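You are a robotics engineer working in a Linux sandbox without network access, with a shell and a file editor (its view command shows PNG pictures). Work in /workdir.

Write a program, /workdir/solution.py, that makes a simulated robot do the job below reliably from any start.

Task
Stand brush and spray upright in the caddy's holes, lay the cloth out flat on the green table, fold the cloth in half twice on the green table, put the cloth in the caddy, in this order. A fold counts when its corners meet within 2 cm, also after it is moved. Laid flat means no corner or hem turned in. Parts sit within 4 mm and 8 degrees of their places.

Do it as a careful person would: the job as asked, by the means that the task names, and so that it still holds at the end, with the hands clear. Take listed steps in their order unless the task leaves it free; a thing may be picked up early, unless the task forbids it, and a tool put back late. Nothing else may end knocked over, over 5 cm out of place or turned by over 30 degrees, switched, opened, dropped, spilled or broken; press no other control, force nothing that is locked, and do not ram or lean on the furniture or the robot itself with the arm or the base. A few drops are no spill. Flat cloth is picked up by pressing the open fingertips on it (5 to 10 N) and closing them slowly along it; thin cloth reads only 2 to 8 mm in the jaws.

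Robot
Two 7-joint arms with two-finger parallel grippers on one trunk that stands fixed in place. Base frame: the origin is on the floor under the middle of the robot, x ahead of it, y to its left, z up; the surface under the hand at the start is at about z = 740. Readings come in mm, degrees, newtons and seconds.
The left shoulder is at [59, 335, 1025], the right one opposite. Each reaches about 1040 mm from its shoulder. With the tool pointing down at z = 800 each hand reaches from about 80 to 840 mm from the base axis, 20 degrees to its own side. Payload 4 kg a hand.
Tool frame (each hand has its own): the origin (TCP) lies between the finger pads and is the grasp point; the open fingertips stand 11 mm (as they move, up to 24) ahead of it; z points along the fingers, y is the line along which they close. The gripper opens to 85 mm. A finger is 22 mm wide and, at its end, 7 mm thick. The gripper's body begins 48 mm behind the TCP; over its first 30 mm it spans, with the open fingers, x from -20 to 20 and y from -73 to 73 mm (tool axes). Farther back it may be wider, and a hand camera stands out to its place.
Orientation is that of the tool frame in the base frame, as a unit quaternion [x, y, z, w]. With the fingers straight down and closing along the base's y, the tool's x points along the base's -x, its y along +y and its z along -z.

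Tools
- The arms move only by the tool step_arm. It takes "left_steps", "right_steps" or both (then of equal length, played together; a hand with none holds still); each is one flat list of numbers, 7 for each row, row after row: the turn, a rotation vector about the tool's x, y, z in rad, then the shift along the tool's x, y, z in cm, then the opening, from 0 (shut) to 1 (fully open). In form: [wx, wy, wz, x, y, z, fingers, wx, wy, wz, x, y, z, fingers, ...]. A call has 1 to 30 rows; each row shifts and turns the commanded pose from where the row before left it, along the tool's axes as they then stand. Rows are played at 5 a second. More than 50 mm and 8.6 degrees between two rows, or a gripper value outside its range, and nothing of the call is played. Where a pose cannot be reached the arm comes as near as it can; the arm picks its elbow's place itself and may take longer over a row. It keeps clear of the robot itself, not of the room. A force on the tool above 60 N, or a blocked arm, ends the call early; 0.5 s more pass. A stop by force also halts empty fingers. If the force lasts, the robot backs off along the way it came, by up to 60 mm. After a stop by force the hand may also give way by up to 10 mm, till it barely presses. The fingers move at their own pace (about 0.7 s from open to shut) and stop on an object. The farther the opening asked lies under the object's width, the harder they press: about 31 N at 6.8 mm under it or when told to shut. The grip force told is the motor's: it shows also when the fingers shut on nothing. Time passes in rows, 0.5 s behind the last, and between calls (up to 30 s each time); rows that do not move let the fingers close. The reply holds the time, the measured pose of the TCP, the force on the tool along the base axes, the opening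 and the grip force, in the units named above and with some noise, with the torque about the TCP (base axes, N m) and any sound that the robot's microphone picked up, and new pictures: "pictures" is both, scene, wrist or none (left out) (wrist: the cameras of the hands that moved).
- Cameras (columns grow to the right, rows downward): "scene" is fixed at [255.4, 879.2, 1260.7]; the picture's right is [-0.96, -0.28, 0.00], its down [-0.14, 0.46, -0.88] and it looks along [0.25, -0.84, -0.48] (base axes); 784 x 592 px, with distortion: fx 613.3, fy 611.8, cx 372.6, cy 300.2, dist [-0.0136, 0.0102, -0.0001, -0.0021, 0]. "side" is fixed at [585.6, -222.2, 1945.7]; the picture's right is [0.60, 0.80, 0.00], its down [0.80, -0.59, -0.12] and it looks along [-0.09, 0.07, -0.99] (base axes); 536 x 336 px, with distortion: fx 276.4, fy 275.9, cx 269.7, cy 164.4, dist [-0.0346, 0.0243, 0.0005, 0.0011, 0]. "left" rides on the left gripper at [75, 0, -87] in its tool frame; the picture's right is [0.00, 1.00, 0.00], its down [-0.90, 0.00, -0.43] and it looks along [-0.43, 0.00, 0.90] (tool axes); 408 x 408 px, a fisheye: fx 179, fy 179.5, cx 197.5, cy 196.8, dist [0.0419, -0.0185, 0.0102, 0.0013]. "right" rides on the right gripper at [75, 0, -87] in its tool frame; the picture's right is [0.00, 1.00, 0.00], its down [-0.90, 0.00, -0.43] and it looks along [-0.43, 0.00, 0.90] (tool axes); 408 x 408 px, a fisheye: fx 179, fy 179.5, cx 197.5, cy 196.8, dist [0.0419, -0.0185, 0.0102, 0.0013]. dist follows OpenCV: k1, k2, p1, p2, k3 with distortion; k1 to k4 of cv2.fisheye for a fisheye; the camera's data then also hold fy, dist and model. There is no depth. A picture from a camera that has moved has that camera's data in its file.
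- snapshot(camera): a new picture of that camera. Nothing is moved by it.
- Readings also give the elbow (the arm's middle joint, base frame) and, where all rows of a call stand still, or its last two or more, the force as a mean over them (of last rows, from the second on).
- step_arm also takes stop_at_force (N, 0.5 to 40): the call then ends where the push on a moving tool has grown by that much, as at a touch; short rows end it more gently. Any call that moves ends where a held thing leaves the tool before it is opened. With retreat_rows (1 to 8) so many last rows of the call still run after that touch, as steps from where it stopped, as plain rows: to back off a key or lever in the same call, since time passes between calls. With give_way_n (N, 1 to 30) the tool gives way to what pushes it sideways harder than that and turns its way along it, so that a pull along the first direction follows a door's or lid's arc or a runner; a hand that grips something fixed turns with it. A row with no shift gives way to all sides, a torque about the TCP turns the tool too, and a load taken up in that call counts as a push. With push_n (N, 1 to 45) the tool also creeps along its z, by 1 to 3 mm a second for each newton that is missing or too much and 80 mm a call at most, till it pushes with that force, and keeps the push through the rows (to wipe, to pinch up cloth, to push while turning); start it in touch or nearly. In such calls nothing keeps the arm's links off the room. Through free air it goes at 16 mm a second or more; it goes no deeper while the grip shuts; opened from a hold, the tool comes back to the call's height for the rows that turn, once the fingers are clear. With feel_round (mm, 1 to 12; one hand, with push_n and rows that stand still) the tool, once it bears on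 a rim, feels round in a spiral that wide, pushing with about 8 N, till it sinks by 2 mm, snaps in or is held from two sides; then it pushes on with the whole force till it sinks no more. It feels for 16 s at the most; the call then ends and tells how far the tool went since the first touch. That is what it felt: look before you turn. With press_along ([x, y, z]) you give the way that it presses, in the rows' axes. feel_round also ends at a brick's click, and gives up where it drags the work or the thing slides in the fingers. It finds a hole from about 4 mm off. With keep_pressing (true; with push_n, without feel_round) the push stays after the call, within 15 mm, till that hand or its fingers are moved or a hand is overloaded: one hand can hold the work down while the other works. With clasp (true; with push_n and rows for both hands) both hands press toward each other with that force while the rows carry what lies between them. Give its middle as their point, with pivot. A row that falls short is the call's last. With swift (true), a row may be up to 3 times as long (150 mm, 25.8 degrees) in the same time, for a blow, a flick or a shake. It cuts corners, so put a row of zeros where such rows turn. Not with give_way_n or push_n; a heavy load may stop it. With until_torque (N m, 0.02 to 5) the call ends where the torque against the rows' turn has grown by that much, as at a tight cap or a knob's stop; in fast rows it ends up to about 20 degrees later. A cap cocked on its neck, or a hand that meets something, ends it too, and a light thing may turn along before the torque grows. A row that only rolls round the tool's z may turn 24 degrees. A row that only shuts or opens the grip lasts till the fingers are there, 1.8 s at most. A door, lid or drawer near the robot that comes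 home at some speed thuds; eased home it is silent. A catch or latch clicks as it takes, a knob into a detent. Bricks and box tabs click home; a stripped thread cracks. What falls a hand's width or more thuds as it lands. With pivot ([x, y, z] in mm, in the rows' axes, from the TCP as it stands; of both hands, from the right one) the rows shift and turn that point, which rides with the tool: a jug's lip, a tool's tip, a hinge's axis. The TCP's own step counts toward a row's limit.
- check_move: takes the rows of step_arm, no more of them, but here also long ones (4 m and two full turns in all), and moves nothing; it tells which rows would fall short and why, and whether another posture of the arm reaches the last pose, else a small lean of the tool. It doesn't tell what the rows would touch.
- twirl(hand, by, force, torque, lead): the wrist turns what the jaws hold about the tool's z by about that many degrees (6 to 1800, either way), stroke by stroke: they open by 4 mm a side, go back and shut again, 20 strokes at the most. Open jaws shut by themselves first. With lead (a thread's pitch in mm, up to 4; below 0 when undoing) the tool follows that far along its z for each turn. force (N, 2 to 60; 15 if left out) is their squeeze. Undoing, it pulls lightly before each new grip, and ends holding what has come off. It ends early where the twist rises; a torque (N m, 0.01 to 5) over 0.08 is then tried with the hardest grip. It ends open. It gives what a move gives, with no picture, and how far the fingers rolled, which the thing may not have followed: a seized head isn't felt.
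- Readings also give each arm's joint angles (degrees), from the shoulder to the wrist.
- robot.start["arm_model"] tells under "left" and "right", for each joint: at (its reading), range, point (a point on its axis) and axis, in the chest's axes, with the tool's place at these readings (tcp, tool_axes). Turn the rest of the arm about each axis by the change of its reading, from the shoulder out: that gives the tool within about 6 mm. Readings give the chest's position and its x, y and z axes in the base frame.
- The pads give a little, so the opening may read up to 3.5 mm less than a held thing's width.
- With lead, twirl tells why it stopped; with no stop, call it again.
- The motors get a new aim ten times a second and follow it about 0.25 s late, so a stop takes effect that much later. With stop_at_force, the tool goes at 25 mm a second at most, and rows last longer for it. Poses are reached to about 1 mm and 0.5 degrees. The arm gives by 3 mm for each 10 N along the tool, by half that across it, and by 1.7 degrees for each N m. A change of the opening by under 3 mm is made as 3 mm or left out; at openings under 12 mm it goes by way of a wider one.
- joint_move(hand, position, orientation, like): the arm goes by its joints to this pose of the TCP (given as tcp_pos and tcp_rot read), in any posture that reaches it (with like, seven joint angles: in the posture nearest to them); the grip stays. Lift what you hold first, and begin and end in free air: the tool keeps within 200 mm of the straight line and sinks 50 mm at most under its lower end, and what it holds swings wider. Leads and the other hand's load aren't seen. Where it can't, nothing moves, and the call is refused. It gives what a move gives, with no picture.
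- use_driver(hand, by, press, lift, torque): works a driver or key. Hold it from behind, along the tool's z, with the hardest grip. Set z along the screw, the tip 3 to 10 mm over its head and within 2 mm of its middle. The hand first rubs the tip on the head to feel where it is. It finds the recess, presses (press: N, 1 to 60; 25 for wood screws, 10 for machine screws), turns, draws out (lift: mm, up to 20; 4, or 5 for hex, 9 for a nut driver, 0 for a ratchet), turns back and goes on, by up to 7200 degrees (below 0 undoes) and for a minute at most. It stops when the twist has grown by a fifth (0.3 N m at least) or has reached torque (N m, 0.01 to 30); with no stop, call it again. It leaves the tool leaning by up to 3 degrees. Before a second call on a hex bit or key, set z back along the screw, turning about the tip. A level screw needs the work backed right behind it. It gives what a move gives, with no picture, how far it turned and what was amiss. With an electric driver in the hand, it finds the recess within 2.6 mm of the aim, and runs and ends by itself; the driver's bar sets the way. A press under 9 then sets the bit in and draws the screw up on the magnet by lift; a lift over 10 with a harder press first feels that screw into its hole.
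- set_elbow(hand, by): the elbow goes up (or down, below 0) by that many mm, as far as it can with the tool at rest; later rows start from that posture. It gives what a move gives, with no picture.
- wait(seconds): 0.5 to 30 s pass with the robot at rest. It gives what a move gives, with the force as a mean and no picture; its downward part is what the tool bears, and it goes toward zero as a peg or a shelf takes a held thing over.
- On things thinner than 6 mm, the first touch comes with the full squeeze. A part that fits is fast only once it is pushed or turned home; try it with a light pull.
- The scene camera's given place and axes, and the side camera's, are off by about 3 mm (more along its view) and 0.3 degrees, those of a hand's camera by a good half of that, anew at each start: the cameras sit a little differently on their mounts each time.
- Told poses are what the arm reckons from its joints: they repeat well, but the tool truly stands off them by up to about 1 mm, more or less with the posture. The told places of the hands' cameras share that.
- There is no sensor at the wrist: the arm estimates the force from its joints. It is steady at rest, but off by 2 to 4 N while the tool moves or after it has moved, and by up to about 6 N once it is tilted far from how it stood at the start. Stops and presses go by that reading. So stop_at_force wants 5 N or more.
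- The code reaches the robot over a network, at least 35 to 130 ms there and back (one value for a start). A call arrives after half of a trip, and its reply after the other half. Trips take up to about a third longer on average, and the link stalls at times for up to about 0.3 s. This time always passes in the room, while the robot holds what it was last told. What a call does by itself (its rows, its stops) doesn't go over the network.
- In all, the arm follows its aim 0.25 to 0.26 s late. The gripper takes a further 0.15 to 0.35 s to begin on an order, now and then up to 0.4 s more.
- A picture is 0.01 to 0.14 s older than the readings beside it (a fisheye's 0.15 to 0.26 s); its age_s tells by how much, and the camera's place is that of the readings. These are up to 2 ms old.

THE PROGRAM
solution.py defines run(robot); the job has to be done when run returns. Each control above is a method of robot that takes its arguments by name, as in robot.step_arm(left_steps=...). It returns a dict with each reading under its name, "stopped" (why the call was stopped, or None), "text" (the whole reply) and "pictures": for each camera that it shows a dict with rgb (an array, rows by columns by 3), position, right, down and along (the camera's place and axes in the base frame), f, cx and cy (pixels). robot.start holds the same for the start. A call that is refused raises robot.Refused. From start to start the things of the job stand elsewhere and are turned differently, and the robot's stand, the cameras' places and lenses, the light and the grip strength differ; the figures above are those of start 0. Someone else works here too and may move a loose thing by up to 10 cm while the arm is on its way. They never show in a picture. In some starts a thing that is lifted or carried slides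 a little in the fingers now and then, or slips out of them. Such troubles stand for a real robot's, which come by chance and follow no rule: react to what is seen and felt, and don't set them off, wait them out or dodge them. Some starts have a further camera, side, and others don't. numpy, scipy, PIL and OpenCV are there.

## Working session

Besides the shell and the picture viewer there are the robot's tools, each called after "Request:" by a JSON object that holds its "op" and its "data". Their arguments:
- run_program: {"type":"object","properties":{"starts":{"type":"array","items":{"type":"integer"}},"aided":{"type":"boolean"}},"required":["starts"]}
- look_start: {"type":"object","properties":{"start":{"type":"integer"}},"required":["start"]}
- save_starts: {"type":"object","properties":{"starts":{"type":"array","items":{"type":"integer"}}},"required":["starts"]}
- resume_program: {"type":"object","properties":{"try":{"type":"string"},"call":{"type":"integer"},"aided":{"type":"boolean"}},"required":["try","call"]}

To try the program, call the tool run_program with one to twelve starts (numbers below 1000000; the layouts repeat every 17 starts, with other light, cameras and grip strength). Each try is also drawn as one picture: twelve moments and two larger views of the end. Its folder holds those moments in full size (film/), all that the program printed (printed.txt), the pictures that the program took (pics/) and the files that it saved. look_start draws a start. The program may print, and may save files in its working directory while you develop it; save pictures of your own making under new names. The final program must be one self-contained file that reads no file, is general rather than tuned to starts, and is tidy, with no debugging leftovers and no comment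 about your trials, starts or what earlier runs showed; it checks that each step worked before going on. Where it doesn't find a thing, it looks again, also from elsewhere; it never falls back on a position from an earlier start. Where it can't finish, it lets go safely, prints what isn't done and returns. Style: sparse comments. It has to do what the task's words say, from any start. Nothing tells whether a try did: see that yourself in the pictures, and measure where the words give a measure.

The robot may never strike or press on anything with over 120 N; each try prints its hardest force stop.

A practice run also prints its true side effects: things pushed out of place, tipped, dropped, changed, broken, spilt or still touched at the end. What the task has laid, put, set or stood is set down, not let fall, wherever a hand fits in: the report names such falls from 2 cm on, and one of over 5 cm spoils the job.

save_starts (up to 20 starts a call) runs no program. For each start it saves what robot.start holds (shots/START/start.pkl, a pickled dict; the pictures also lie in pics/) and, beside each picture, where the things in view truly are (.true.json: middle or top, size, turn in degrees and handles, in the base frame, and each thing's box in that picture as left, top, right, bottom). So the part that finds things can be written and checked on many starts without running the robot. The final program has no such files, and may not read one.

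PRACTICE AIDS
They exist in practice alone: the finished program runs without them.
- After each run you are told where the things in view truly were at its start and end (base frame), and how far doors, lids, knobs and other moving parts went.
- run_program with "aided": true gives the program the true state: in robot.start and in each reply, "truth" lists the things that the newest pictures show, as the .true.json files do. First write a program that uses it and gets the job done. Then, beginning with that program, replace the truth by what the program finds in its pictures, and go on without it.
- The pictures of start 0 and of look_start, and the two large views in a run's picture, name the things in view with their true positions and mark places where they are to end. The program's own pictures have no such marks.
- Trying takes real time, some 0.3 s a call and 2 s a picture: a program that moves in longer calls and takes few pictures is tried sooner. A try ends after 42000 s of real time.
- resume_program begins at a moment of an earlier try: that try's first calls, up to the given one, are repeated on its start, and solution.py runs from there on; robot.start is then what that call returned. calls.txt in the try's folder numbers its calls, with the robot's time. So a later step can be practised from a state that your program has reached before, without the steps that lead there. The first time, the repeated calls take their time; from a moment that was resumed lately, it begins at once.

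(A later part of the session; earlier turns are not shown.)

```bash
cd /workdir; python3 - <<'E'
import cv2,numpy as np,glob
d='/workdir/runs/030_start60/pics/'
ims=[cv2.imread(d+f) for f in ('176_right.png','177_right.png','178_right.png','180_right.png','181_left.png')]
ims.append(cv2.resize(cv2.imread(d+'182_scene.png'),(408,408)))
cv2.imwrite('/tmp/a.png',np.vstack([np.hstack(ims[:3]),np.hstack(ims[3:])]))
E
tail -22 runs/030_start60/log.txt | cut -c1-330
```

```text
     area 0.280 whole True [[237.4 -60.6] a91 r[157, 33] b3.4 w0.40] [[398.  -58.9] a90 r[157, 161] b2.1 w0.97] [[394.5  97.8] a93 r[157, 161] b1.2 w0.94] [[236.3  97.2] a91 r[157, 161] b2.6 w0.93]
  #133 t=286.7  | l [400.8, 329.4, 1040.1] F[0.1, -0.1, -1.8] w85.2 g0.1 j[37, 6, 41, 103, -4, 73, -55] | r [381.0, 20.1, 867.3] F[0.1, 0.6, -1.2] w63.9 g0.0 j[48, 35, 4, 93, -6, 55, 49]
  #135 t=288.2  | r [381.2, 18.7, 769.6] F[0.2, 0.4, 0.3] w63.9 g0.0 j[47, 44, 2, 97, -6, 41, 50]
  #136 t=289.4 {'push_n': 6} | r [380.0, 18.3, 763.0] F[0.1, 0.0, 0.3] w63.9 g0.0 j[47, 45, 2, 98, -6, 40, 50]
  #137 t=292.6 {'push_n': 6} | r [357.2, 19.6, 765.8] F[2.0, -0.5, 5.2] w14.1 g2.5 j[48, 43, 1, 101, -6, 38, 48]
  #138 t=294.1  | r [351.2, 18.2, 766.5] F[0.5, 0.1, 1.2] w3.9 g6.3 j[49, 43, 1, 102, -6, 38, 48]
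  #139 t=295.6  | r [351.5, 18.6, 768.2] F[-0.2, -0.1, -1.0] w3.9 g6.4 j[49, 43, 1, 102, -6, 38, 48]
   pinched 3.90
  #140 t=300.2  | r [342.8, -194.8, 939.7] F[0.1, 0.6, 0.3] w3.9 g6.2 j[47, 9, 25, 120, -4, 52, -20]
== 16 hung call=141 t=300.2 real=3090 true [[276, -194, 795], [278, -203, 772], [287, -175, 784], [283, -179, 785]] top 941.0 open 0.09
  #142 t=303.5  | r [342.7, -390.2, 778.9] F[1.3, 0.5, 0.7] w3.9 g6.5 j[-36, 43, 6, 122, -41, 50, 78]
  #143 t=305.9  | r [343.3, -422.1, 824.0] F[-0.2, 0.8, 0.0] w26.1 g0.0 j[-37, 37, 10, 117, -35, 59, 73]
  #144 t=308.4  | l [400.1, 330.4, 1039.9] F[-0.1, 1.8, -2.7] w85.2 g0.0 j[36, 6, 41, 103, -4, 73, -54] | r [267.2, -328.8, 1073.2] F[-0.6, 0.3, -0.9] w85.2 g0.0 j[-13, -14, -9, 113, -2, 81, 4]
   stage? area 0.247 stray 9.7 skew 6.5 whole True [146.2 154.2 154.9 162.6] gaps [ 8. 12. 18. 23. 23. 34.] open 0.26
== 17 end4 call=146 t=308.4 real=3151 true [[263, -261, 748], [273, -241, 752], [291, -243, 755], [279, -246, 754]] top 772.0 open 0.26
     area 0.273 whole True [[ 266.8 -401.7] a89 r[157, 145] b3.0 w0.92] [[ 421.  -399.6] a90 r[153, 153] b2.6 w0.94] [[ 423.3 -244.7] a91 r[149, 153] b2.8 w0.92]
  #148 t=313.2  | l [499.4, 123.5, 1122.5] F[1.1, 1.3, -0.9] w85.2 g0.2 j[46, 26, 38, 63, -15, 96, -103] | r [531.5, -244.4, 1121.7] F[0.7, 0.0, 0.6] w85.2 g0.1 j[3, 24, -13, 62, 5, 94, -104]
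  #152 t=315.5  | l [589.9, 186.0, 1122.9] F[1.2, -0.3, -1.1] w85.2 g0.0 j[29, 36, 36, 45, -21, 104, -94] | r [619.7, -184.9, 1123.5] F[0.4, 1.1, -0.6] w85.2 g0.0 j[12, 42, -11, 31, 8, 107, -107]
  #156 t=318.2  | l [410.3, 74.3, 1123.5] F[-0.2, 0.3, -1.8] w85.2 g0.0 j[61, 18, 37, 74, -11, 92, -115] | r [439.6, -294.6, 1121.9] F[-0.1, 0.5, -0.2] w85.2 g0.0 j[-5, 10, -13, 82, 2, 88, -97]
  #160 t=320.5  | l [500.0, 125.6, 1122.9] F[-1.4, -0.6, -0.7] w85.2 g0.2 j[46, 26, 38, 62, -16, 97, -103] | r [530.4, -245.9, 1122.7] F[-0.1, 0.6, 0.3] w85.2 g0.1 j[2, 24, -13, 63, 5, 94, -104]
TROUBLE the brush is not to be seen
end real 3187.73 t 320.50 done 6
```

View /tmp/a.png

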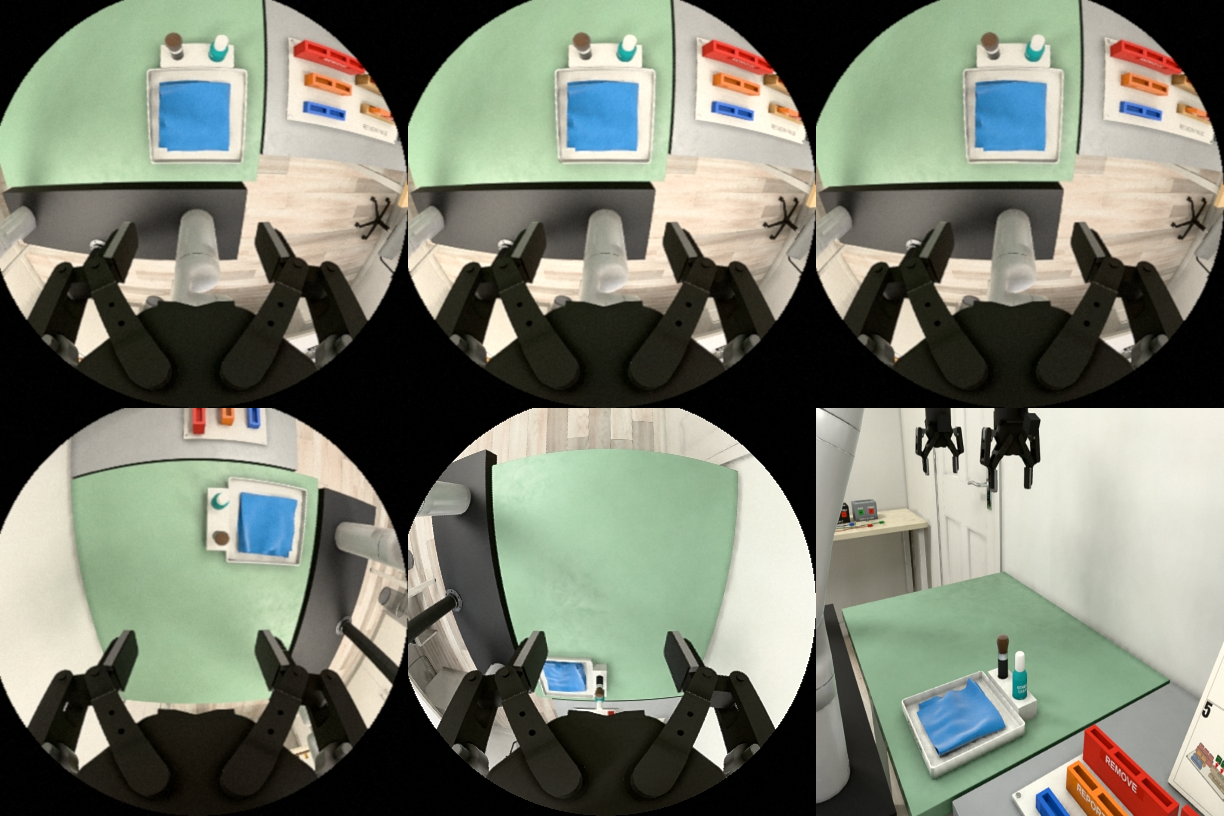

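```bash
cd /workdir; python3 - <<'E'
import cv2,numpy as np
def crop(f,S=190):
    im=cv2.imread(f); g=im[...,::-1].astype(np.float32); s=g.sum(-1)+30
    b=(np.minimum((g[...,2]-g[...,1])/s,(g[...,2]-g[...,0])/s-0.04)>0.05).astype(np.uint8)
    n,l,st,c=cv2.connectedComponentsWithStats(b); k=1+np.argmax(st[1:,4]); x,y=c[k]
    return cv2.resize(cv2.getRectSubPix(im,(2*S,2*S),(float(x),float(y))),(480,480),interpolation=cv2.INTER_CUBIC)
d='runs/030_start60/'; e='runs/030_start63/'
ims=[crop(d+'14_quarter.png'),crop(d+'15_stow.png',110),crop(d+'17_end4.png',120),crop(e+'17_quarter.png'),crop(e+'18_end0.png',130),crop('runs/030_start61/09_first.png')]
cv2.imwrite('/tmp/a.png',np.vstack([np.hstack(ims[:3]),np.hstack(ims[3:])]))
E
grep -A14 '== 14 quarter' runs/030_start60/log.txt | cut -c1-260; grep '== 15 stow' runs/030_start60/log.txt;  grep -A14 '== 17 quarter' runs/030_start63/log.txt | cut -c1-260
```

```text
== 14 quarter call=121 t=254.3 real=2648 true [[284, 160, 744], [286, -156, 742], [290, -160, 741], [288, 157, 742]] top 753.0 open 0.5
     area 0.546 whole True [[ 288.4 -160.1] a91 r[153, 309] b4.7 w0.64] [[ 442.4 -159.2] a85 r[309, 153] b2.4 w0.90] [[442.2 157.9] a87 r[157, 309] b1.6 w0.98] [[286.1 159.8] a88 r[309, 161] b2.5 w0.95]
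  #122 t=259.7  | l [425.8, 0.2, 869.9] F[0.3, 0.8, -2.5] w65.1 g0.0 j[43, 41, 9, 82, -14, 68, -29] | r [293.4, 0.1, 870.5] F[-0.6, 0.3, -0.6] w65.1 g0.0 j[78, 24, 20, 117, 4, 35, -63]
  #124 t=261.2  | l [425.0, -1.5, 766.6] F[0.4, 0.0, -0.3] w65.1 g0.0 j[41, 50, 7, 85, -16, 56, -26] | r [294.8, -0.5, 766.4] F[0.6, 0.5, -0.6] w65.1 g0.0 j[75, 38, 17, 122, 1, 16, -63]
  #125 t=266.9 {'push_n': 7} | l [425.6, -2.0, 767.3] F[-0.6, 0.0, 6.8] w10.8 g0.7 j[42, 50, 7, 86, -15, 55, -26] | r [296.4, 1.3, 767.5] F[1.0, 1.3, 5.4] w11.7 g3.3 j[74, 37, 16, 121, 1, 16, -62]
  #126 t=268.7  | l [424.3, -1.9, 767.4] F[0.0, 0.8, 2.5] w4.5 g22.0 j[42, 50, 7, 86, -15, 55, -26] | r [295.4, -0.3, 768.3] F[0.6, 0.8, 1.6] w3.9 g21.7 j[74, 37, 17, 122, 1, 16, -62]
   pinched 4.50 3.90
  #127 t=272.7  | l [247.5, 84.3, 932.4] F[0.8, -0.7, -1.4] w3.9 g21.8 j[63, 3, 21, 129, -16, 41, -121] | r [248.3, -43.7, 933.7] F[0.7, 0.7, -1.1] w3.9 g21.8 j[51, 8, 3, 123, -13, 41, 50]
  #128 t=277.2  | l [384.8, 85.4, 773.8] F[0.0, -0.7, -2.2] w3.9 g22.0 j[30, 63, 22, 79, -39, 90, -85] | r [385.9, -44.5, 775.0] F[1.4, 0.7, -0.6] w3.9 g21.8 j[24, 62, 3, 74, -29, 84, 82]
  #129 t=279.4  | l [424.2, 96.5, 811.9] F[-0.5, 0.1, -1.5] w26.1 g0.0 j[28, 62, 23, 70, -37, 98, -88] | r [424.8, -54.4, 812.5] F[0.3, -1.0, -0.9] w26.1 g0.1 j[22, 62, 4, 66, -27, 93, 80]
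  #130 t=283.4  | l [243.4, 20.8, 1073.4] F[-0.9, 0.1, -2.0] w85.2 g0.0 j[66, 7, 8, 94, -1, 79, -58] | r [400.0, -331.4, 1039.0] F[0.3, 0.1, -0.4] w26.1 g0.1 j[8, 6, 9, 102, -1, 73, 122]
   stage? area 0.254 stray 2.2 skew 1.6 whole True [156.7 157.8 158.3 160.6] gaps [ 6.  8. 14. 14. 16. 21.] open 0.26
== 15 stow call=132 t=283.4 real=2952 true [[238, -61, 747], [251, -58, 742], [233, -48, 747], [236, -55, 747]] top 763.0 open 0.26
     area 0.280 whole True [[237.4 -60.6] a91 r[157, 33] b3.4 w0.40] [[398.  -58.9] a90 r[157, 161] b2.1 w0.97] [[394.5  97.8] a93 r[157, 161] b1.2 w0.94] [[236.3  97.2] a91 r[157, 161] b2.6 w0.93]
  #133 t=286.7  | l [400.8, 329.4, 1040.1] F[0.1, -0.1, -1.8] w85.2 g0.1 j[37, 6, 41, 103, -4, 73, -55] | r [381.0, 20.1, 867.3] F[0.1, 0.6, -1.2] w63.9 g0.0 j[48, 35, 4, 93, -6, 55, 49]
== 15 stow call=132 t=283.4 real=2952 true [[238, -61, 747], [251, -58, 742], [233, -48, 747], [236, -55, 747]] top 763.0 open 0.26
== 17 quarter call=156 t=311.6 real=2766 true [[283, 159, 743], [283, -155, 741], [279, -162, 741], [285, 153, 747]] top 752.0 open 0.51
     area 0.545 whole True [[ 279.8 -158.5] a90 r[153, 309] b3.4 w0.86] [[ 436.2 -157. ] a89 r[309, 157] b3.0 w0.92] [[435.4 157.6] a90 r[149, 309] b1.8 w0.99] [[285.9 160.4] a96 r[309, 153] b2.1 w0.82]
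  #157 t=317.3  | l [421.5, -0.1, 871.9] F[-1.0, 2.1, 0.2] w54.3 g0.1 j[51, 42, 24, 83, -23, 70, -21] | r [289.1, 0.5, 872.1] F[2.1, 0.0, 0.0] w55.2 g0.0 j[64, 23, 0, 116, 18, 37, -77]
  #159 t=319.0  | l [422.1, 0.3, 769.1] F[-0.8, 1.1, -0.6] w54.3 g0.1 j[50, 51, 21, 87, -28, 58, -17] | r [290.3, 0.2, 769.2] F[1.4, -1.6, 1.8] w55.2 g0.1 j[68, 36, 6, 121, 23, 18, -84]
  #160 t=323.4 {'push_n': 7} | l [421.9, -0.4, 766.8] F[-0.8, 1.3, 6.6] w9.7 g0.9 j[50, 51, 21, 87, -28, 57, -17] | r [291.2, 2.2, 768.3] F[1.8, -0.2, 6.3] w11.7 g3.4 j[68, 37, 6, 121, 23, 18, -84]
  #161 t=325.3  | l [420.2, 0.7, 767.2] F[-0.5, 0.0, 1.3] w3.5 g26.2 j[50, 51, 21, 88, -28, 57, -17] | r [290.7, 0.9, 768.8] F[1.0, -1.9, 3.0] w8.8 g26.0 j[68, 37, 6, 121, 23, 18, -84]
   pinched 3.50 8.80
  #162 t=330.1  | l [245.8, 84.7, 933.3] F[0.6, -1.2, -0.9] w3.5 g25.7 j[92, 3, 51, 129, -18, 42, -118] | r [243.0, -44.3, 932.9] F[1.1, 0.6, 0.2] w2.9 g10.8 j[33, 8, -20, 124, -7, 40, 43]
  #163 t=334.7  | l [380.7, 86.2, 773.9] F[-2.3, 1.0, 0.3] w3.5 g25.8 j[37, 65, 35, 80, -47, 95, -78] | r [381.3, -44.1, 774.7] F[2.2, 1.7, -2.3] w2.9 g11.0 j[15, 64, -16, 75, -15, 80, 71]
  #164 t=337.1  | l [419.3, 96.6, 812.3] F[-3.7, 0.7, -0.4] w25.5 g0.0 j[34, 64, 36, 72, -45, 102, -81] | r [420.5, -54.4, 813.3] F[0.4, 0.3, -0.9] w25.5 g0.0 j[14, 63, -16, 66, -14, 89, 70]
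  #165 t=341.2  | l [237.9, 20.1, 1072.2] F[1.6, 0.4, -1.1] w85.1 g0.0 j[84, 6, 28, 95, -3, 79, -56] | r [399.5, -329.9, 1038.5] F[1.1, 0.3, -0.6] w25.5 g0.1 j[-12, 6, -14, 102, 1, 72, 119]
   stage? area 0.276 stray 35.7 skew 17.9 whole True [151.5 154.3 156.3 170. ] gaps [ 5.  5. 57. 59. 62. 63.] open 0.29
== 18 end0 call=167 t=341.2 real=3006 true [[196, 2, 741], [201, 0, 741], [232, -48, 741], [231, -50, 746]] top 768.0 open 0.29
     area 0.304 whole True [[197.3   5.2] a94 r[37, 125] b3.1 w0.45] [[234.1 -47.3] a100 r[85, 37] b1.1 w0.35] [[385.3 -57.5] a86 r[153, 61] b3.7 w0.80] [[391.2  98.7] a93 r[77, 157] b2.2 w0.93] [[238.7 122.7] a103 r[121, 61] b3.3 w0.41]
TROUBLE cap
```

View /tmp/a.png

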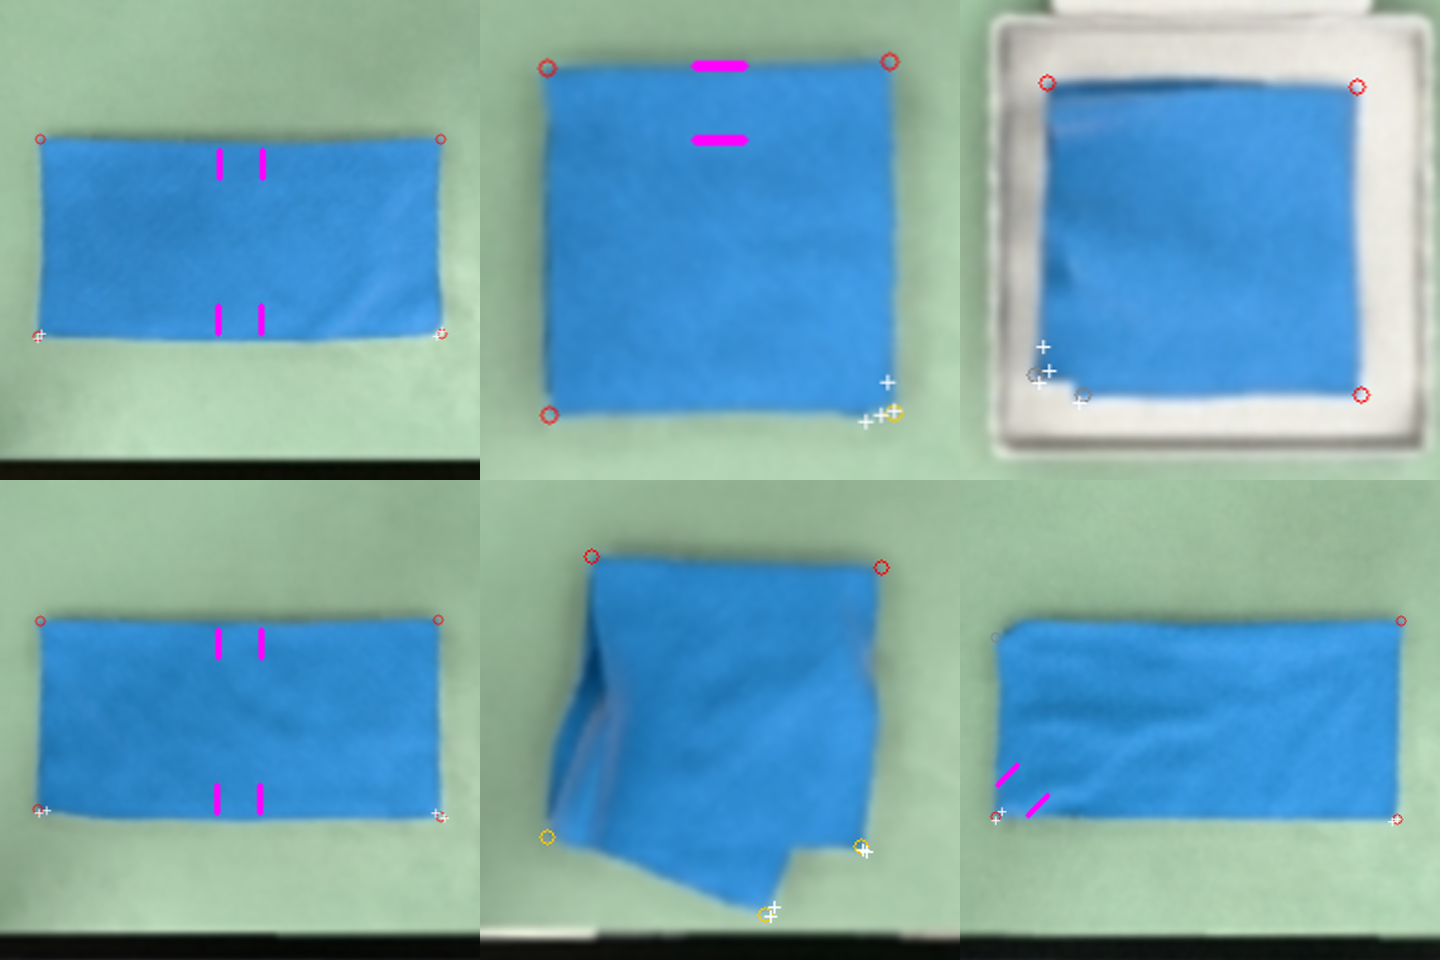

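```bash
cd /workdir; for r in 019 020 021 022 023 024 025 026 027 029; do echo "#### $r"; grep -h '^--\|pinched' runs/${r}_start24/log.txt | cut -c1-230; done
```

```text
#### 019
-- A high t 222.20 open 0.87 top 778.00 [[614, 149, 741], [602, -167, 741], [338, -159, 758], [341, 156, 753]] l: w2.5 rel[ -5.3  13.1 -13. ] r: w3.7 rel[ -8.5 -17.   -8.3]
-- A low t 223.90 open 0.79 top 760.00 [[613, 148, 741], [604, -167, 741], [363, -160, 741], [359, 155, 742]] l: w2.8 rel[-14.3  13.4  -1.7] r: w3.7 rel[ -9.3 -17.4  -2.7]
-- A free t 227.80 open 0.97 top 755.00 [[590, 168, 741], [606, -149, 741], [300, -164, 746], [292, 152, 742]] l: w44.0 rel[-32.6  10.6 -33.2] r: w44.3 rel[-24.4 -22.  -28.3]
-- PLAN A t 231.80 open 0.97 top 755.00 [[590, 168, 741], [606, -149, 741], [300, -164, 746], [292, 152, 742]]
-- B low t 248.40 open 0.88 top 756.00 [[677, 153, 746], [687, -145, 741], [418, -160, 747], [417, 158, 742]] l: w2.5 rel[0.6 8.8 2.8] r: w2.5 rel[10.4 -0.5 -3.1]
-- B free t 251.20 open 0.95 top 756.00 [[690, 161, 744], [724, -148, 741], [428, -177, 748], [410, 140, 742]] l: w34.4 rel[ 14.   16.9 -28.2] r: w34.4 rel[ 47.1  -3.5 -32.6]
-- PLAN B t 255.10 open 0.95 top 756.00 [[690, 161, 744], [724, -148, 741], [428, -177, 748], [410, 140, 742]]
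-- C low t 269.80 open 0.96 top 759.00 [[636, 162, 741], [604, -146, 741], [329, -145, 756], [335, 142, 743]] l: w2.5 rel[-13.5  -0.1  -1. ] r: w1.9 rel[-17.7  -0.7   8.9]
-- C free t 273.40 open 0.97 top 757.00 [[636, 162, 741], [604, -146, 741], [327, -149, 749], [335, 154, 741]] l: w34.4 rel[-12.7   8.9 -32. ] r: w34.1 rel[-19.4  -1.5 -27.2]
-- PLAN C t 276.60 open 0.97 top 757.00 [[636, 162, 741], [604, -146, 741], [327, -149, 749], [335, 154, 741]]
#### 020
-- comb t 216.80 open 0.09 top 851.00 [[222, 161, 697], [226, -156, 693], [220, -158, 698], [217, 157, 696]] l: w2.5 rel[  12.9   15.2 -142.5] r: w2.5 rel[  10.6  -13.8 -139.7]
-- on t 218.30 open 0.25 top 847.00 [[227, 159, 706], [229, -159, 706], [221, -160, 713], [221, 155, 709]] l: w2.5 rel[ -68.8    9.3 -125.1] r: w2.5 rel[ -70.   -15.1 -122.1]
-- free t 223.90 open 0.50 top 751.00 [[370, 160, 741], [366, -158, 741], [370, -159, 746], [369, 156, 743]] l: w34.4 rel[-141.    15.8  -36.6] r: w34.4 rel[-139.4  -14.1  -30.1]
-- PLAN fold1 t 227.90 open 0.50 top 751.00 [[370, 160, 741], [366, -158, 741], [370, -159, 746], [369, 156, 743]]
-- closed t 241.00 open 0.43 top 769.00 [[369, 134, 741], [364, -130, 741], [368, -130, 747], [369, 129, 744]] l: w10.5 rel[-143.4  129.8    1.2] r: w10.8 rel[-16.1 124.8   0.1]
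-- hung t 246.50 open 0.06 top 914.00 [[367, 154, 754], [369, 140, 753], [370, 134, 759], [361, 158, 770]] l: w3.7 rel[-140.    -5.6 -129.3] r: w4.7 rel[ -23.6   17.2 -118.4]
-- free2 t 252.20 open 0.26 top 765.00 [[365, 23, 741], [375, 20, 741], [366, -3, 742], [365, 14, 745]] l: w34.4 rel[-144.9  108.3  -37.5] r: w33.5 rel[-19.5 106.8 -37.7]
-- PLAN fold2 t 255.40 open 0.26 top 765.00 [[365, 23, 741], [375, 20, 741], [366, -3, 742], [365, 14, 745]]
#### 021
-- PLAN fold1 t 225.20 open 0.51 top 751.00 [[335, 158, 741], [335, -160, 741], [340, -160, 747], [337, 155, 744]]
-- comb2 t 241.90 open 0.07 top 852.00 [[199, -79, 692], [213, -79, 691], [224, -75, 698], [196, -77, 706]] l: w3.7 rel[ -14.  -136.3 -121.2] r: w4.7 rel[ -14.7  -17.3 -121.3]
-- low2 t 245.30 open 0.24 top 778.00 [[286, -84, 745], [286, -81, 743], [294, -82, 742], [299, -84, 747]] l: w3.7 rel[-116.  -144.8  -11. ] r: w4.3 rel[-116.7  -25.2  -12.1]
-- free2 t 248.00 open 0.26 top 761.00 [[285, -84, 745], [286, -81, 743], [294, -82, 742], [298, -84, 747]] l: w26.4 rel[-152.2 -153.7  -45.4] r: w26.4 rel[-151.8  -16.   -46.7]
-- PLAN fold2 t 252.20 open 0.26 top 761.00 [[285, -84, 745], [286, -81, 743], [294, -82, 742], [298, -84, 747]]
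-- closed t 262.10 open 0.23 top 768.00 [[310, -81, 745], [310, -78, 743], [319, -79, 742], [322, -82, 747]] r: w13.9 rel[-102.7  -83.1    3.9]
-- hung t 272.70 open 0.10 top 915.00 [[251, -395, 761], [268, -398, 762], [310, -351, 745], [242, -396, 777]] r: w4.7 rel[ -12.   -65.6 -111.2]
-- in t 276.40 open 0.22 top 783.00 [[313, -395, 746], [313, -394, 745], [359, -288, 745], [328, -399, 748]] r: w4.7 rel[-78.3  42.  -10.9]
-- out t 279.30 open 0.23 top 780.00 [[311, -395, 747], [312, -394, 745], [359, -288, 745], [324, -401, 748]] r: w35.6 rel[-77.8  42.1 -61.2]
-- PLAN stowed t 282.90 open 0.23 top 780.00 [[311, -395, 747], [312, -394, 745], [359, -288, 745], [324, -401, 748]]
#### 022
   pinched 2.50 2.50
   pinched 3.70 4.30
   pinched 4.00
#### 023
   pinched 4.00
-- pinched t 271.80 open 0.23 top 772.00 [[312, -64, 746], [313, -62, 744], [321, -62, 742], [328, -67, 747]] r: w4.0 rel[-98.8 -86.5   3. ]
-- wall t 276.60 open 0.18 top 838.00 [[362, -78, 746], [364, -79, 744], [361, -84, 742], [352, -90, 746]] r: w3.7 rel[-41.1  98.2 -62.3]
-- in4 t 278.20 open 0.19 top 838.00 [[341, -154, 745], [343, -154, 743], [347, -148, 743], [333, -169, 745]] r: w3.7 rel[-62.8  92.9 -65.3]
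-- in5 t 279.60 open 0.20 top 818.00 [[330, -211, 777], [333, -207, 773], [336, -195, 769], [324, -226, 770]] r: w3.7 rel[-70.6  84.4 -21.1]
-- in6 t 280.90 open 0.23 top 803.00 [[330, -232, 756], [333, -231, 755], [337, -226, 763], [324, -248, 753]] r: w3.7 rel[-71.2 101.6 -23.4]
-- in7 t 282.20 open 0.24 top 788.00 [[329, -259, 749], [332, -258, 747], [335, -247, 747], [322, -276, 751]] r: w3.7 rel[-72.3 109.3 -10.6]
-- opened t 283.90 open 0.25 top 781.00 [[329, -259, 749], [332, -257, 747], [336, -246, 747], [322, -276, 751]] r: w25.7 rel[-72.3 109.1 -10.7]
-- drawn t 285.90 open 0.26 top 777.00 [[329, -258, 749], [332, -257, 747], [336, -246, 747], [322, -276, 751]] r: w25.7 rel[-71.7 136.9 -57.7]
-- PLAN end t 288.40 open 0.26 top 777.00 [[329, -258, 749], [332, -257, 747], [336, -246, 747], [322, -276, 751]]
#### 024
   pinched 4.00
-- pinched t 271.60 open 0.22 top 773.00 [[311, -63, 746], [312, -60, 744], [320, -60, 742], [327, -65, 747]] r: w4.0 rel[-99.1 -84.1   3.3]
-- hung t 276.40 open 0.08 top 935.00 [[344, -205, 778], [351, -218, 776], [359, -219, 751], [333, -199, 797]] r: w4.0 rel[ -62.4   -3.9 -112.1]
-- in0 t 277.30 open 0.08 top 917.00 [[341, -205, 760], [343, -212, 759], [356, -221, 741], [331, -198, 779]] r: w4.0 rel[ -64.     1.8 -111.9]
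-- in1 t 278.40 open 0.10 top 907.00 [[338, -212, 756], [337, -215, 757], [346, -222, 741], [328, -224, 771]] r: w4.0 rel[ -66.6   14.2 -110.4]
-- in2 t 279.70 open 0.14 top 890.00 [[330, -210, 762], [330, -214, 761], [335, -199, 741], [324, -228, 768]] r: w4.0 rel[-71.3  49.9 -95.6]
-- in3 t 281.00 open 0.17 top 853.00 [[323, -251, 749], [325, -253, 747], [328, -228, 745], [320, -268, 749]] r: w3.7 rel[-74.9  54.2 -78.6]
-- in4 t 282.30 open 0.22 top 810.00 [[326, -249, 749], [326, -252, 747], [332, -228, 745], [320, -266, 752]] r: w3.7 rel[-74.9  96.7 -33.7]
-- in5 t 283.40 open 0.24 top 783.00 [[329, -257, 749], [328, -259, 747], [336, -235, 745], [323, -275, 752]] r: w3.7 rel[-72.8 108.   -8.7]
-- drawn t 285.70 open 0.25 top 784.00 [[329, -257, 749], [328, -259, 747], [336, -235, 745], [323, -274, 752]] r: w25.7 rel[-72.8 140.6 -53.9]
-- PLAN end t 289.00 open 0.25 top 784.00 [[329, -257, 749], [328, -259, 747], [336, -235, 745], [323, -274, 752]]
#### 025
-- set t 265.30 open 0.26 top 761.00 [[288, -62, 746], [290, -60, 744], [298, -59, 742], [303, -67, 747]] r: w48.4 rel[-137.4  -85.8    3.4]
-- closed t 267.80 open 0.24 top 761.00 [[293, -67, 745], [294, -65, 743], [302, -64, 741], [307, -71, 747]] r: w13.6 rel[-123.1  -83.5   -2.1]
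-- pinched t 269.60 open 0.24 top 782.00 [[278, -49, 745], [279, -47, 744], [287, -47, 741], [292, -55, 747]] r: w3.1 rel[-127.   -73.9    1.8]
-- hung t 274.40 open 0.09 top 934.00 [[370, -173, 751], [386, -178, 751], [371, -220, 757], [351, -181, 770]] r: w2.8 rel[ -43.8   13.8 -143.2]
-- in t 277.60 open 0.26 top 778.00 [[344, -226, 754], [355, -229, 749], [343, -241, 746], [328, -249, 745]] r: w2.8 rel[-65.9 132.7 -13.7]
-- PLAN end t 282.40 open 0.28 top 767.00 [[344, -226, 754], [356, -228, 749], [343, -240, 745], [328, -247, 745]]
#### 026
-- set t 265.10 open 0.26 top 761.00 [[288, -62, 746], [290, -60, 744], [298, -59, 742], [303, -67, 747]] r: w63.9 rel[-135.3  -78.3    1.8]
-- closed t 268.40 open 0.23 top 770.00 [[291, -59, 746], [292, -57, 744], [300, -57, 742], [305, -64, 747]] r: w12.7 rel[-109.3  -77.5   -1.1]
-- pinched t 270.10 open 0.23 top 772.00 [[284, -59, 746], [285, -57, 744], [293, -57, 742], [301, -60, 747]] r: w5.9 rel[-102.7  -79.7    2.6]
-- hung t 274.90 open 0.08 top 941.00 [[335, -178, 784], [352, -194, 778], [347, -211, 777], [341, -170, 796]] r: w5.3 rel[ -54.9   25.2 -118.1]
-- in t 278.20 open 0.23 top 783.00 [[324, -257, 748], [337, -252, 748], [332, -255, 747], [329, -266, 751]] r: w5.3 rel[-65.7 116.   -7.7]
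-- PLAN end t 282.80 open 0.25 top 773.00 [[324, -257, 748], [336, -252, 748], [332, -255, 747], [329, -265, 751]]
#### 027
-- set t 266.10 open 0.26 top 761.00 [[288, -62, 745], [290, -60, 744], [298, -59, 741], [303, -67, 747]] r: w41.2 rel[-140.7  -86.2    2.1]
-- closed t 269.00 open 0.25 top 773.00 [[289, -62, 745], [290, -60, 744], [298, -60, 742], [303, -67, 747]] r: w14.3 rel[-128.5  -86.5    4.5]
-- pinched t 270.50 open 0.24 top 780.00 [[285, -61, 746], [286, -59, 744], [294, -59, 742], [300, -65, 747]] r: w2.5 rel[-126.2  -84.1    3.5]
-- hung t 275.30 open 0.08 top 929.00 [[355, -181, 753], [363, -194, 750], [357, -221, 761], [350, -183, 771]] r: w2.5 rel[ -44.6   11.4 -143.3]
-- in t 278.80 open 0.25 top 779.00 [[342, -226, 749], [351, -226, 750], [337, -240, 746], [326, -247, 749]] r: w2.5 rel[-68.8 135.7 -11.1]
-- PLAN end t 283.60 open 0.27 top 766.00 [[342, -226, 749], [351, -226, 750], [337, -239, 745], [326, -246, 748]]
#### 029
-- PLAN laid t 222.00 open 0.55 top 768.00 [[634, 155, 741], [634, -156, 741], [447, -146, 746], [467, 164, 742]]
-- half t 233.20 open 0.55 top 768.00 [[634, 155, 741], [634, -156, 741], [447, -146, 746], [467, 164, 742]] r: w1.9 rel[  -9.2  141.1 -129.8]
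-- slid t 234.70 open 0.55 top 768.00 [[634, 155, 741], [634, -156, 741], [447, -146, 746], [467, 164, 742]] r: w1.9 rel[ -55.5  145.4 -120.4]
-- PLAN slid t 238.70 open 0.55 top 768.00 [[634, 155, 741], [634, -156, 741], [447, -146, 746], [467, 164, 742]]
-- apart t 245.30 open 0.75 top 758.00 [[630, 149, 742], [682, -160, 742], [394, -143, 741], [469, 163, 742]] l: w2.5 rel[  6.6 -24.6  -0.1] r: w1.9 rel[-11.9 -22.6  -0.6]
-- PLAN apart t 247.40 open 0.75 top 758.00 [[629, 149, 742], [681, -159, 741], [390, -142, 743], [469, 163, 742]]
```

```bash
cd /workdir/dev; for f in x3 x4 x5 x7 x8; do echo "#### $f"; cat $f.py; done
```

```text
#### x3


def lay(j, g, way, yaws, low):
    span = norm(j.tip("left") - j.tip("right"))
    pose = lambda xy, z: j.abreast(xy, 90, span, z, yaws)
    start, end = (vec(x, 0) for x in ((290, 690) if way > 0 else (735, 345)))
    c = (j.tip("left") + j.tip("right"))[:2] / 2
    j.move(pose(c + (start - c) * 0.05, 80), pose(c + (start - c) * 0.4, 230), pose(start, 310), {"rows": 2})
    hang = 285
    j.move(*[pose(start + (end - start) * t, z) for t, z in ((0.2, hang - 14), (0.53, 0.56 * hang), (0.86, 0.13 * hang + low), (1, low))], speed=200)
    return pose, end


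def run(robot):
    robot = Spy(robot)
    j = X(robot)
    j.setup((585, -40))
    j.look("left")
    nr, fr, fl, nl = j.by_place()[:, :2]
    g = j.hem({"left": nl, "right": nr}, vec(1, 0), 29, 40)
    j.pinch2(g, last=10)
    j.shut(HANDS)
    pose, end = lay(j, g, -1, INWARD, 26)
    j.close_up("A high", scene=vec(380, 0, 750))
    j.move(pose(end + (28, 0), 4), REST, speed=80)
    j.close_up("A low", scene=vec(380, 0, 750))
    j.move(*[{h: to(j.p[h] + vec(-dx, 0, 0), w=w) for h in HANDS} for dx, w in ((0, 0), (0, 0), (0, 0), (6, 14), (12, 24), (18, 34), (24, 44), (32, 44), (40, 44), (48, 44))], push_n=5)
    j.move({h: to(j.p[h] + UP * 35) for h in HANDS}, REST)
    j.close_up("A free", scene=vec(380, 0, 750))
    j.plan("A", (490, 0))

    nr, fr, fl, nl = j.by_place()[:, :2]
    g = j.hem({"left": fl, "right": fr}, vec(-1, 0), 11, 40)
    j.pinch2(g, last=10)
    j.shut(HANDS)
    pose, end = lay(j, g, 1, INWARD, 16)
    j.move(pose(end - (14, 0), 3), REST, speed=80)
    j.close_up("B low", scene=vec(650, 0, 750))
    j.release()
    j.close_up("B free", scene=vec(650, 0, 750))
    j.plan("B", (560, 0))

    nr, fr, fl, nl = j.by_place()[:, :2]
    d = unit(nl - nr)
    yaws = {h: 90 + heading(d) for h in HANDS}
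    g = j.hem({"left": nl, "right": nr}, vec(1, 0), 13, 40, inset=11, yaws=yaws)
    j.pinch2(g, last=10)
    j.shut(HANDS)
    pose, end = lay(j, g, -1, {h: 180 for h in HANDS}, 5)
    j.close_up("C low", scene=vec(380, 0, 750))
    j.release()
    j.close_up("C free", scene=vec(380, 0, 750))
    j.plan("C", (490, 0))
#### x4


def run(robot):
    robot = Spy(robot)
    j = X(robot)
    j.setup((585, -40))
    j.look("left")
    nr, fr, fl, nl = j.by_place()[:, :2]
    g = j.hem({"left": (nl + fl) / 2, "right": (nr + fr) / 2}, vec(1, 0), 0, 40, inset=12)
    j.pinch2(g, last=10)
    j.shut(HANDS)
    span = norm(j.tip("left") - j.tip("right"))
    pose = lambda x, z: j.abreast(vec(x, 0), 90, span, z, INWARD)
    j.move(pose(560, 170), pose(j.near - 30, 170), pose(j.near - 30, 100), REST)
    j.close_up("comb", scene=vec(260, 0, 780))
    j.move(pose(j.near + 50, 95), speed=130)
    j.close_up("on", scene=vec(280, 0, 780))
    j.move(pose(j.near + 220, 25), pose(j.near + 270, 6), speed=130)
    j.release()
    j.close_up("free", scene=vec(450, 0, 750))
    s = j.plan("fold1", (440, 0), 3)

    q = s.quad()[0]
    nr, fr, fl, nl = q[np.argsort([heading(p - s.centre) for p in q])]
    ends = {"left": (fl + fr) / 2, "right": (nl + nr) / 2}
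    d = unit(ends["left"] - ends["right"])
    yaws = {"left": 180 + heading(d), "right": 360 + heading(d)}
    g = j.hem(ends, perp(d), 0, 64, inset=14, yaws=yaws, pitch={"left": -8, "right": -8})
    log("grips", g)
    j.pinch2(g, last=12, pile=3)
    j.close_up("closed", scene=vec(450, 0, 780))
    j.shut(HANDS)
    span, c = norm(j.tip("left") - j.tip("right")), (j.tip("left") + j.tip("right"))[:2] / 2
    pose = lambda y, z: j.abreast(vec(c[0], y), heading(d), span, z, yaws, 8)
    j.move(pose(0, 160), pose(140, 150), REST, speed=130)
    j.close_up("hung", scene=vec(450, 140, 820))
    j.move(pose(80, 118), pose(-60, 30), pose(-110, 9), speed=130)
    j.release()
    j.close_up("free2", scene=vec(450, -50, 750))
    s = j.plan("fold2", (440, -40), 6)
#### x5


def run(robot):
    robot = Spy(robot)
    j = X(robot)
    j.setup((585, -40))
    j.look("left")
    nr, fr, fl, nl = j.by_place()[:, :2]
    g = j.hem({"left": (nl + fl) / 2, "right": (nr + fr) / 2}, vec(1, 0), 2, 40, inset=12)
    j.pinch2(g, last=10)
    j.shut(HANDS)
    span = norm(j.tip("left") - j.tip("right"))
    pose = lambda x, z, roll=0: j.abreast2(x, span, z, INWARD, 0, roll)
    n = j.near
    j.move(pose(560, 170), pose(n - 30, 170), pose(n - 30, 100), {"rows": 1}, {**pose(n + 60, 85, 10), "speed": 130}, {**pose(n + 150, 45, 25), "speed": 130}, {**pose(n + 240, 12, 30), "speed": 130})
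    j.withdraw(HANDS)
    s = j.plan("fold1", (420, 0), 3)

    nr, fr, fl, nl = j.quad4(s)
    ends = {"left": (fl + fr) / 2, "right": (nl + nr) / 2}
    d = unit(ends["left"] - ends["right"])
    yaws = {h: 180 + heading(d) for h in HANDS}
    g = j.hem(ends, perp(d), 0, 64, inset=16, yaws=yaws, pitch={"left": -12, "right": 12})
    j.pinch2(g, last=12, pile=3)
    j.shut(HANDS)
    span, c = norm(j.tip("left") - j.tip("right")), (j.tip("left") + j.tip("right"))[:2] / 2
    pose = lambda x, z, roll=0, line=90: j.abreast2(x, span, z, {h: 180 + line for h in HANDS}, 12, roll, line=line)
    j.move(pose(c[0], 160, 0, heading(d)), pose(c[0] - 40, 160, 0, 30), pose(c[0] - 80, 160, 0, 60), pose(n - 30, 160), pose(n - 30, 88), REST, speed=180)
    j.close_up("comb2", scene=vec(260, 0, 780))
    j.move(pose(n + 55, 75, 15), pose(n + 120, 42, 38), pose(n + 175, 18, 45), REST, speed=120)
    j.close_up("low2", scene=vec(400, 0, 780))
    j.withdraw(HANDS)
    j.close_up("free2", scene=vec(400, 0, 780))
    s = j.plan("fold2", (400, 0), 6)

    nr, fr, fl, nl = j.quad4(s)
    d = unit(fl - fr)
    h = "right"
    j.pinch2({h: ((fl + fr) / 2 + perp(d) * 22, vec(heading(d), 0, 0), 64)}, last=16, pile=8)
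    j.close_up("closed", [h])
    j.shut([h])
    cd = j.caddy
    at = lambda ahead, z: {h: tip_to(h, P(cd.at(ahead, 0), TOP + z), 90)}
    j.move({h: to(j.p[h] + vec(-20, 0, 150))}, at(-140, 150), REST, speed=150)
    j.close_up("hung", [h], scene=P(cd.centre, 800))
    j.move(at(-135, 108), at(-70, 90), at(10, 35), at(42, 16), REST, speed=110)
    j.close_up("in", [h], scene=P(cd.centre, 780))
    j.withdraw([h], 36)
    j.close_up("out", [h])
    j.plan("stowed", cd.centre, 10, "right")
#### x7


def run(robot):
    robot = Spy(robot)
    j = X(robot)
    j.setup((585, -40))
    V = int(_os.getcwd().split("/")[-1][:3]) - 25
    D, W, roll, share = [(32, 48, 5, 1), (48, 64, 4, 1), (24, 40, 10, 1), (32, 48, 5, 1.3)][V % 4]
    log("variant", D, W, roll, share)
    h, caddy = "right", j.caddy
    s = j.shape("left", 6)
    fold, back = max(s.middle_lines(), key=lambda ends: (ends[0] - ends[1]) @ toward(0))
    d = unit(fold - back)
    xy = s.rim(fold, -d) - d * (D - W / 2)
    a = leaned(pick_yaw(h, xy, heading(d) + 270, 360), -d * roll)
    ahead = TIP - 13 * (W / 85) ** 2.6
    at = lambda z, w=None: {h: to(P(xy, TOP + z) - ahead * pose_rot(a)[:, 2], a, w)}
    j.move({"left": j.park("left"), **at(110, W)}, at(30), {**at(12), "speed": 100})
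    j.move(REST | {h: to()}, push_n=6)
    j.close_up("set", [h])
    ws = list(np.arange(W - 5, 13, -5.0)) + [14]
    p0 = j.p[h].copy()
    j.move(*[{h: to(p0 - P(d, 0) * share * (W - w0) / 2, w=w)} for w, w0 in zip(ws + [14], [W] + ws)], push_n=6)
    j.close_up("closed", [h])
    j.move({h: to(j.p[h] + P(-d * 2, 3.5))}, {h: to(j.p[h] + P(-d * 4, 3.5), w=0)})
    j.close_up("pinched", [h])
    ahead = toward(caddy.yaw - 90)
    at = lambda left, z, roll=0: {h: tip_to(h, P(caddy.at(0, left), TOP + z), caddy.yaw + 180, lean=-ahead * roll)}
    j.move({h: to(j.p[h] + P(-d * 15, 70))}, {h: to(j.p[h] + P(-d * 55, 165))}, at(135, 175), REST, speed=150)
    j.close_up("hung", [h], P(caddy.at(0, 100), TOP + 60))
    j.move(at(130, 152), at(92, 141), at(52, 123, 8), at(7, 88, 18), at(-32, 46, 28), at(-53, 20, 35), speed=130)
    j.close_up("in", [h], P(caddy.at(0, 100), TOP + 60))
    j.let_go([h])
    j.plan("end", caddy.centre, 10, h)
#### x8


def run(robot):
    robot = Spy(robot)
    j = X(robot)
    j.setup((585, -40))
    j.look("left")
    nr, fr, fl, nl = j.by_place()[:, :2]
    g = j.hem({"left": fl, "right": fr}, vec(-1, 0), 30, 40, inset=14)
    j.pinch({h: g[h][:2] for h in HANDS}, 40)
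    edge = Edge(j)
    j.move(*edge.lift(vec(600, j.mid), 110)[:2])
    j.draw(edge, [(330, 100), (385, 26)], 200)
    j.draw(edge, [(385 - 34, 4)], 80)
    j.let_go(HANDS)
    s = j.plan("laid", (450, 0))

    def stand(h, xy, yaw, z, w=3, a=None):
        return tip_to(h, P(xy, TOP + z), yaw, w)

    # left edge: anchor near (left hand), slide far (right hand)
    nr, fr, fl, nl = j.quad4(s)
    d = unit(fl - nl)
    a, b = nl + d * 60 - perp(d) * 22, nl - perp(d) * 22
    yaws = {h: pick_yaw(h, a, heading(d) + 90, now=j.a[h][0]) for h in HANDS}
    start, end = b + d * (norm(fl - nl) - 70), b + d * 335
    pose = lambda z: {"left": stand("left", a, yaws["left"], z), "right": stand("right", start, yaws["right"], z)}
    j.move(pose(100), pose(22), {**pose(4), "speed": 100})
    j.move({"left": to(), "rows": 3}, push_n=14, keep_pressing=True)
    j.move({"right": to(), "rows": 2}, {"right": to(j.p["right"] + P(end - start, 0) / 2)}, push_n=5, speed=80)
    j.close_up("half", ["right"], P(start, TOP))
    j.move({"right": to(j.p["right"] + P(end - start, 0) / 2)}, push_n=5, speed=80)
    j.close_up("slid", ["right"], P(start, TOP))
    s = j.plan("slid", (450, 0))

    # right edge: both on the hems, moving apart
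    nr, fr, fl, nl = j.quad4(s)
    d = unit(fr - nr)
    pts = {"right": s.rim(nr + perp(d) * 22, d) + d * 8, "left": s.rim(fr + perp(d) * 22, -d) - d * 6}
    slack = SIDE - 14 - norm(pts["left"] - pts["right"])
    yaws = {h: pick_yaw(h, pts[h], heading(d) + 90, now=j.a[h][0]) for h in HANDS}
    pose = lambda z: {h: stand(h, pts[h], yaws[h], z) for h in HANDS}
    j.move(pose(100), pose(22), {**pose(4), "speed": 100})
    j.move({"left": to(), "right": to(), "rows": 3}, {h: to(j.p[h] + P(d, 0) * OUT[h] * (slack / 2 + 5)) for h in HANDS}, {"rows": 1}, push_n=6, speed=50)
    log("slack", slack)
    j.close_up("apart", HANDS)
    s = j.plan("apart", (450, 0))
```

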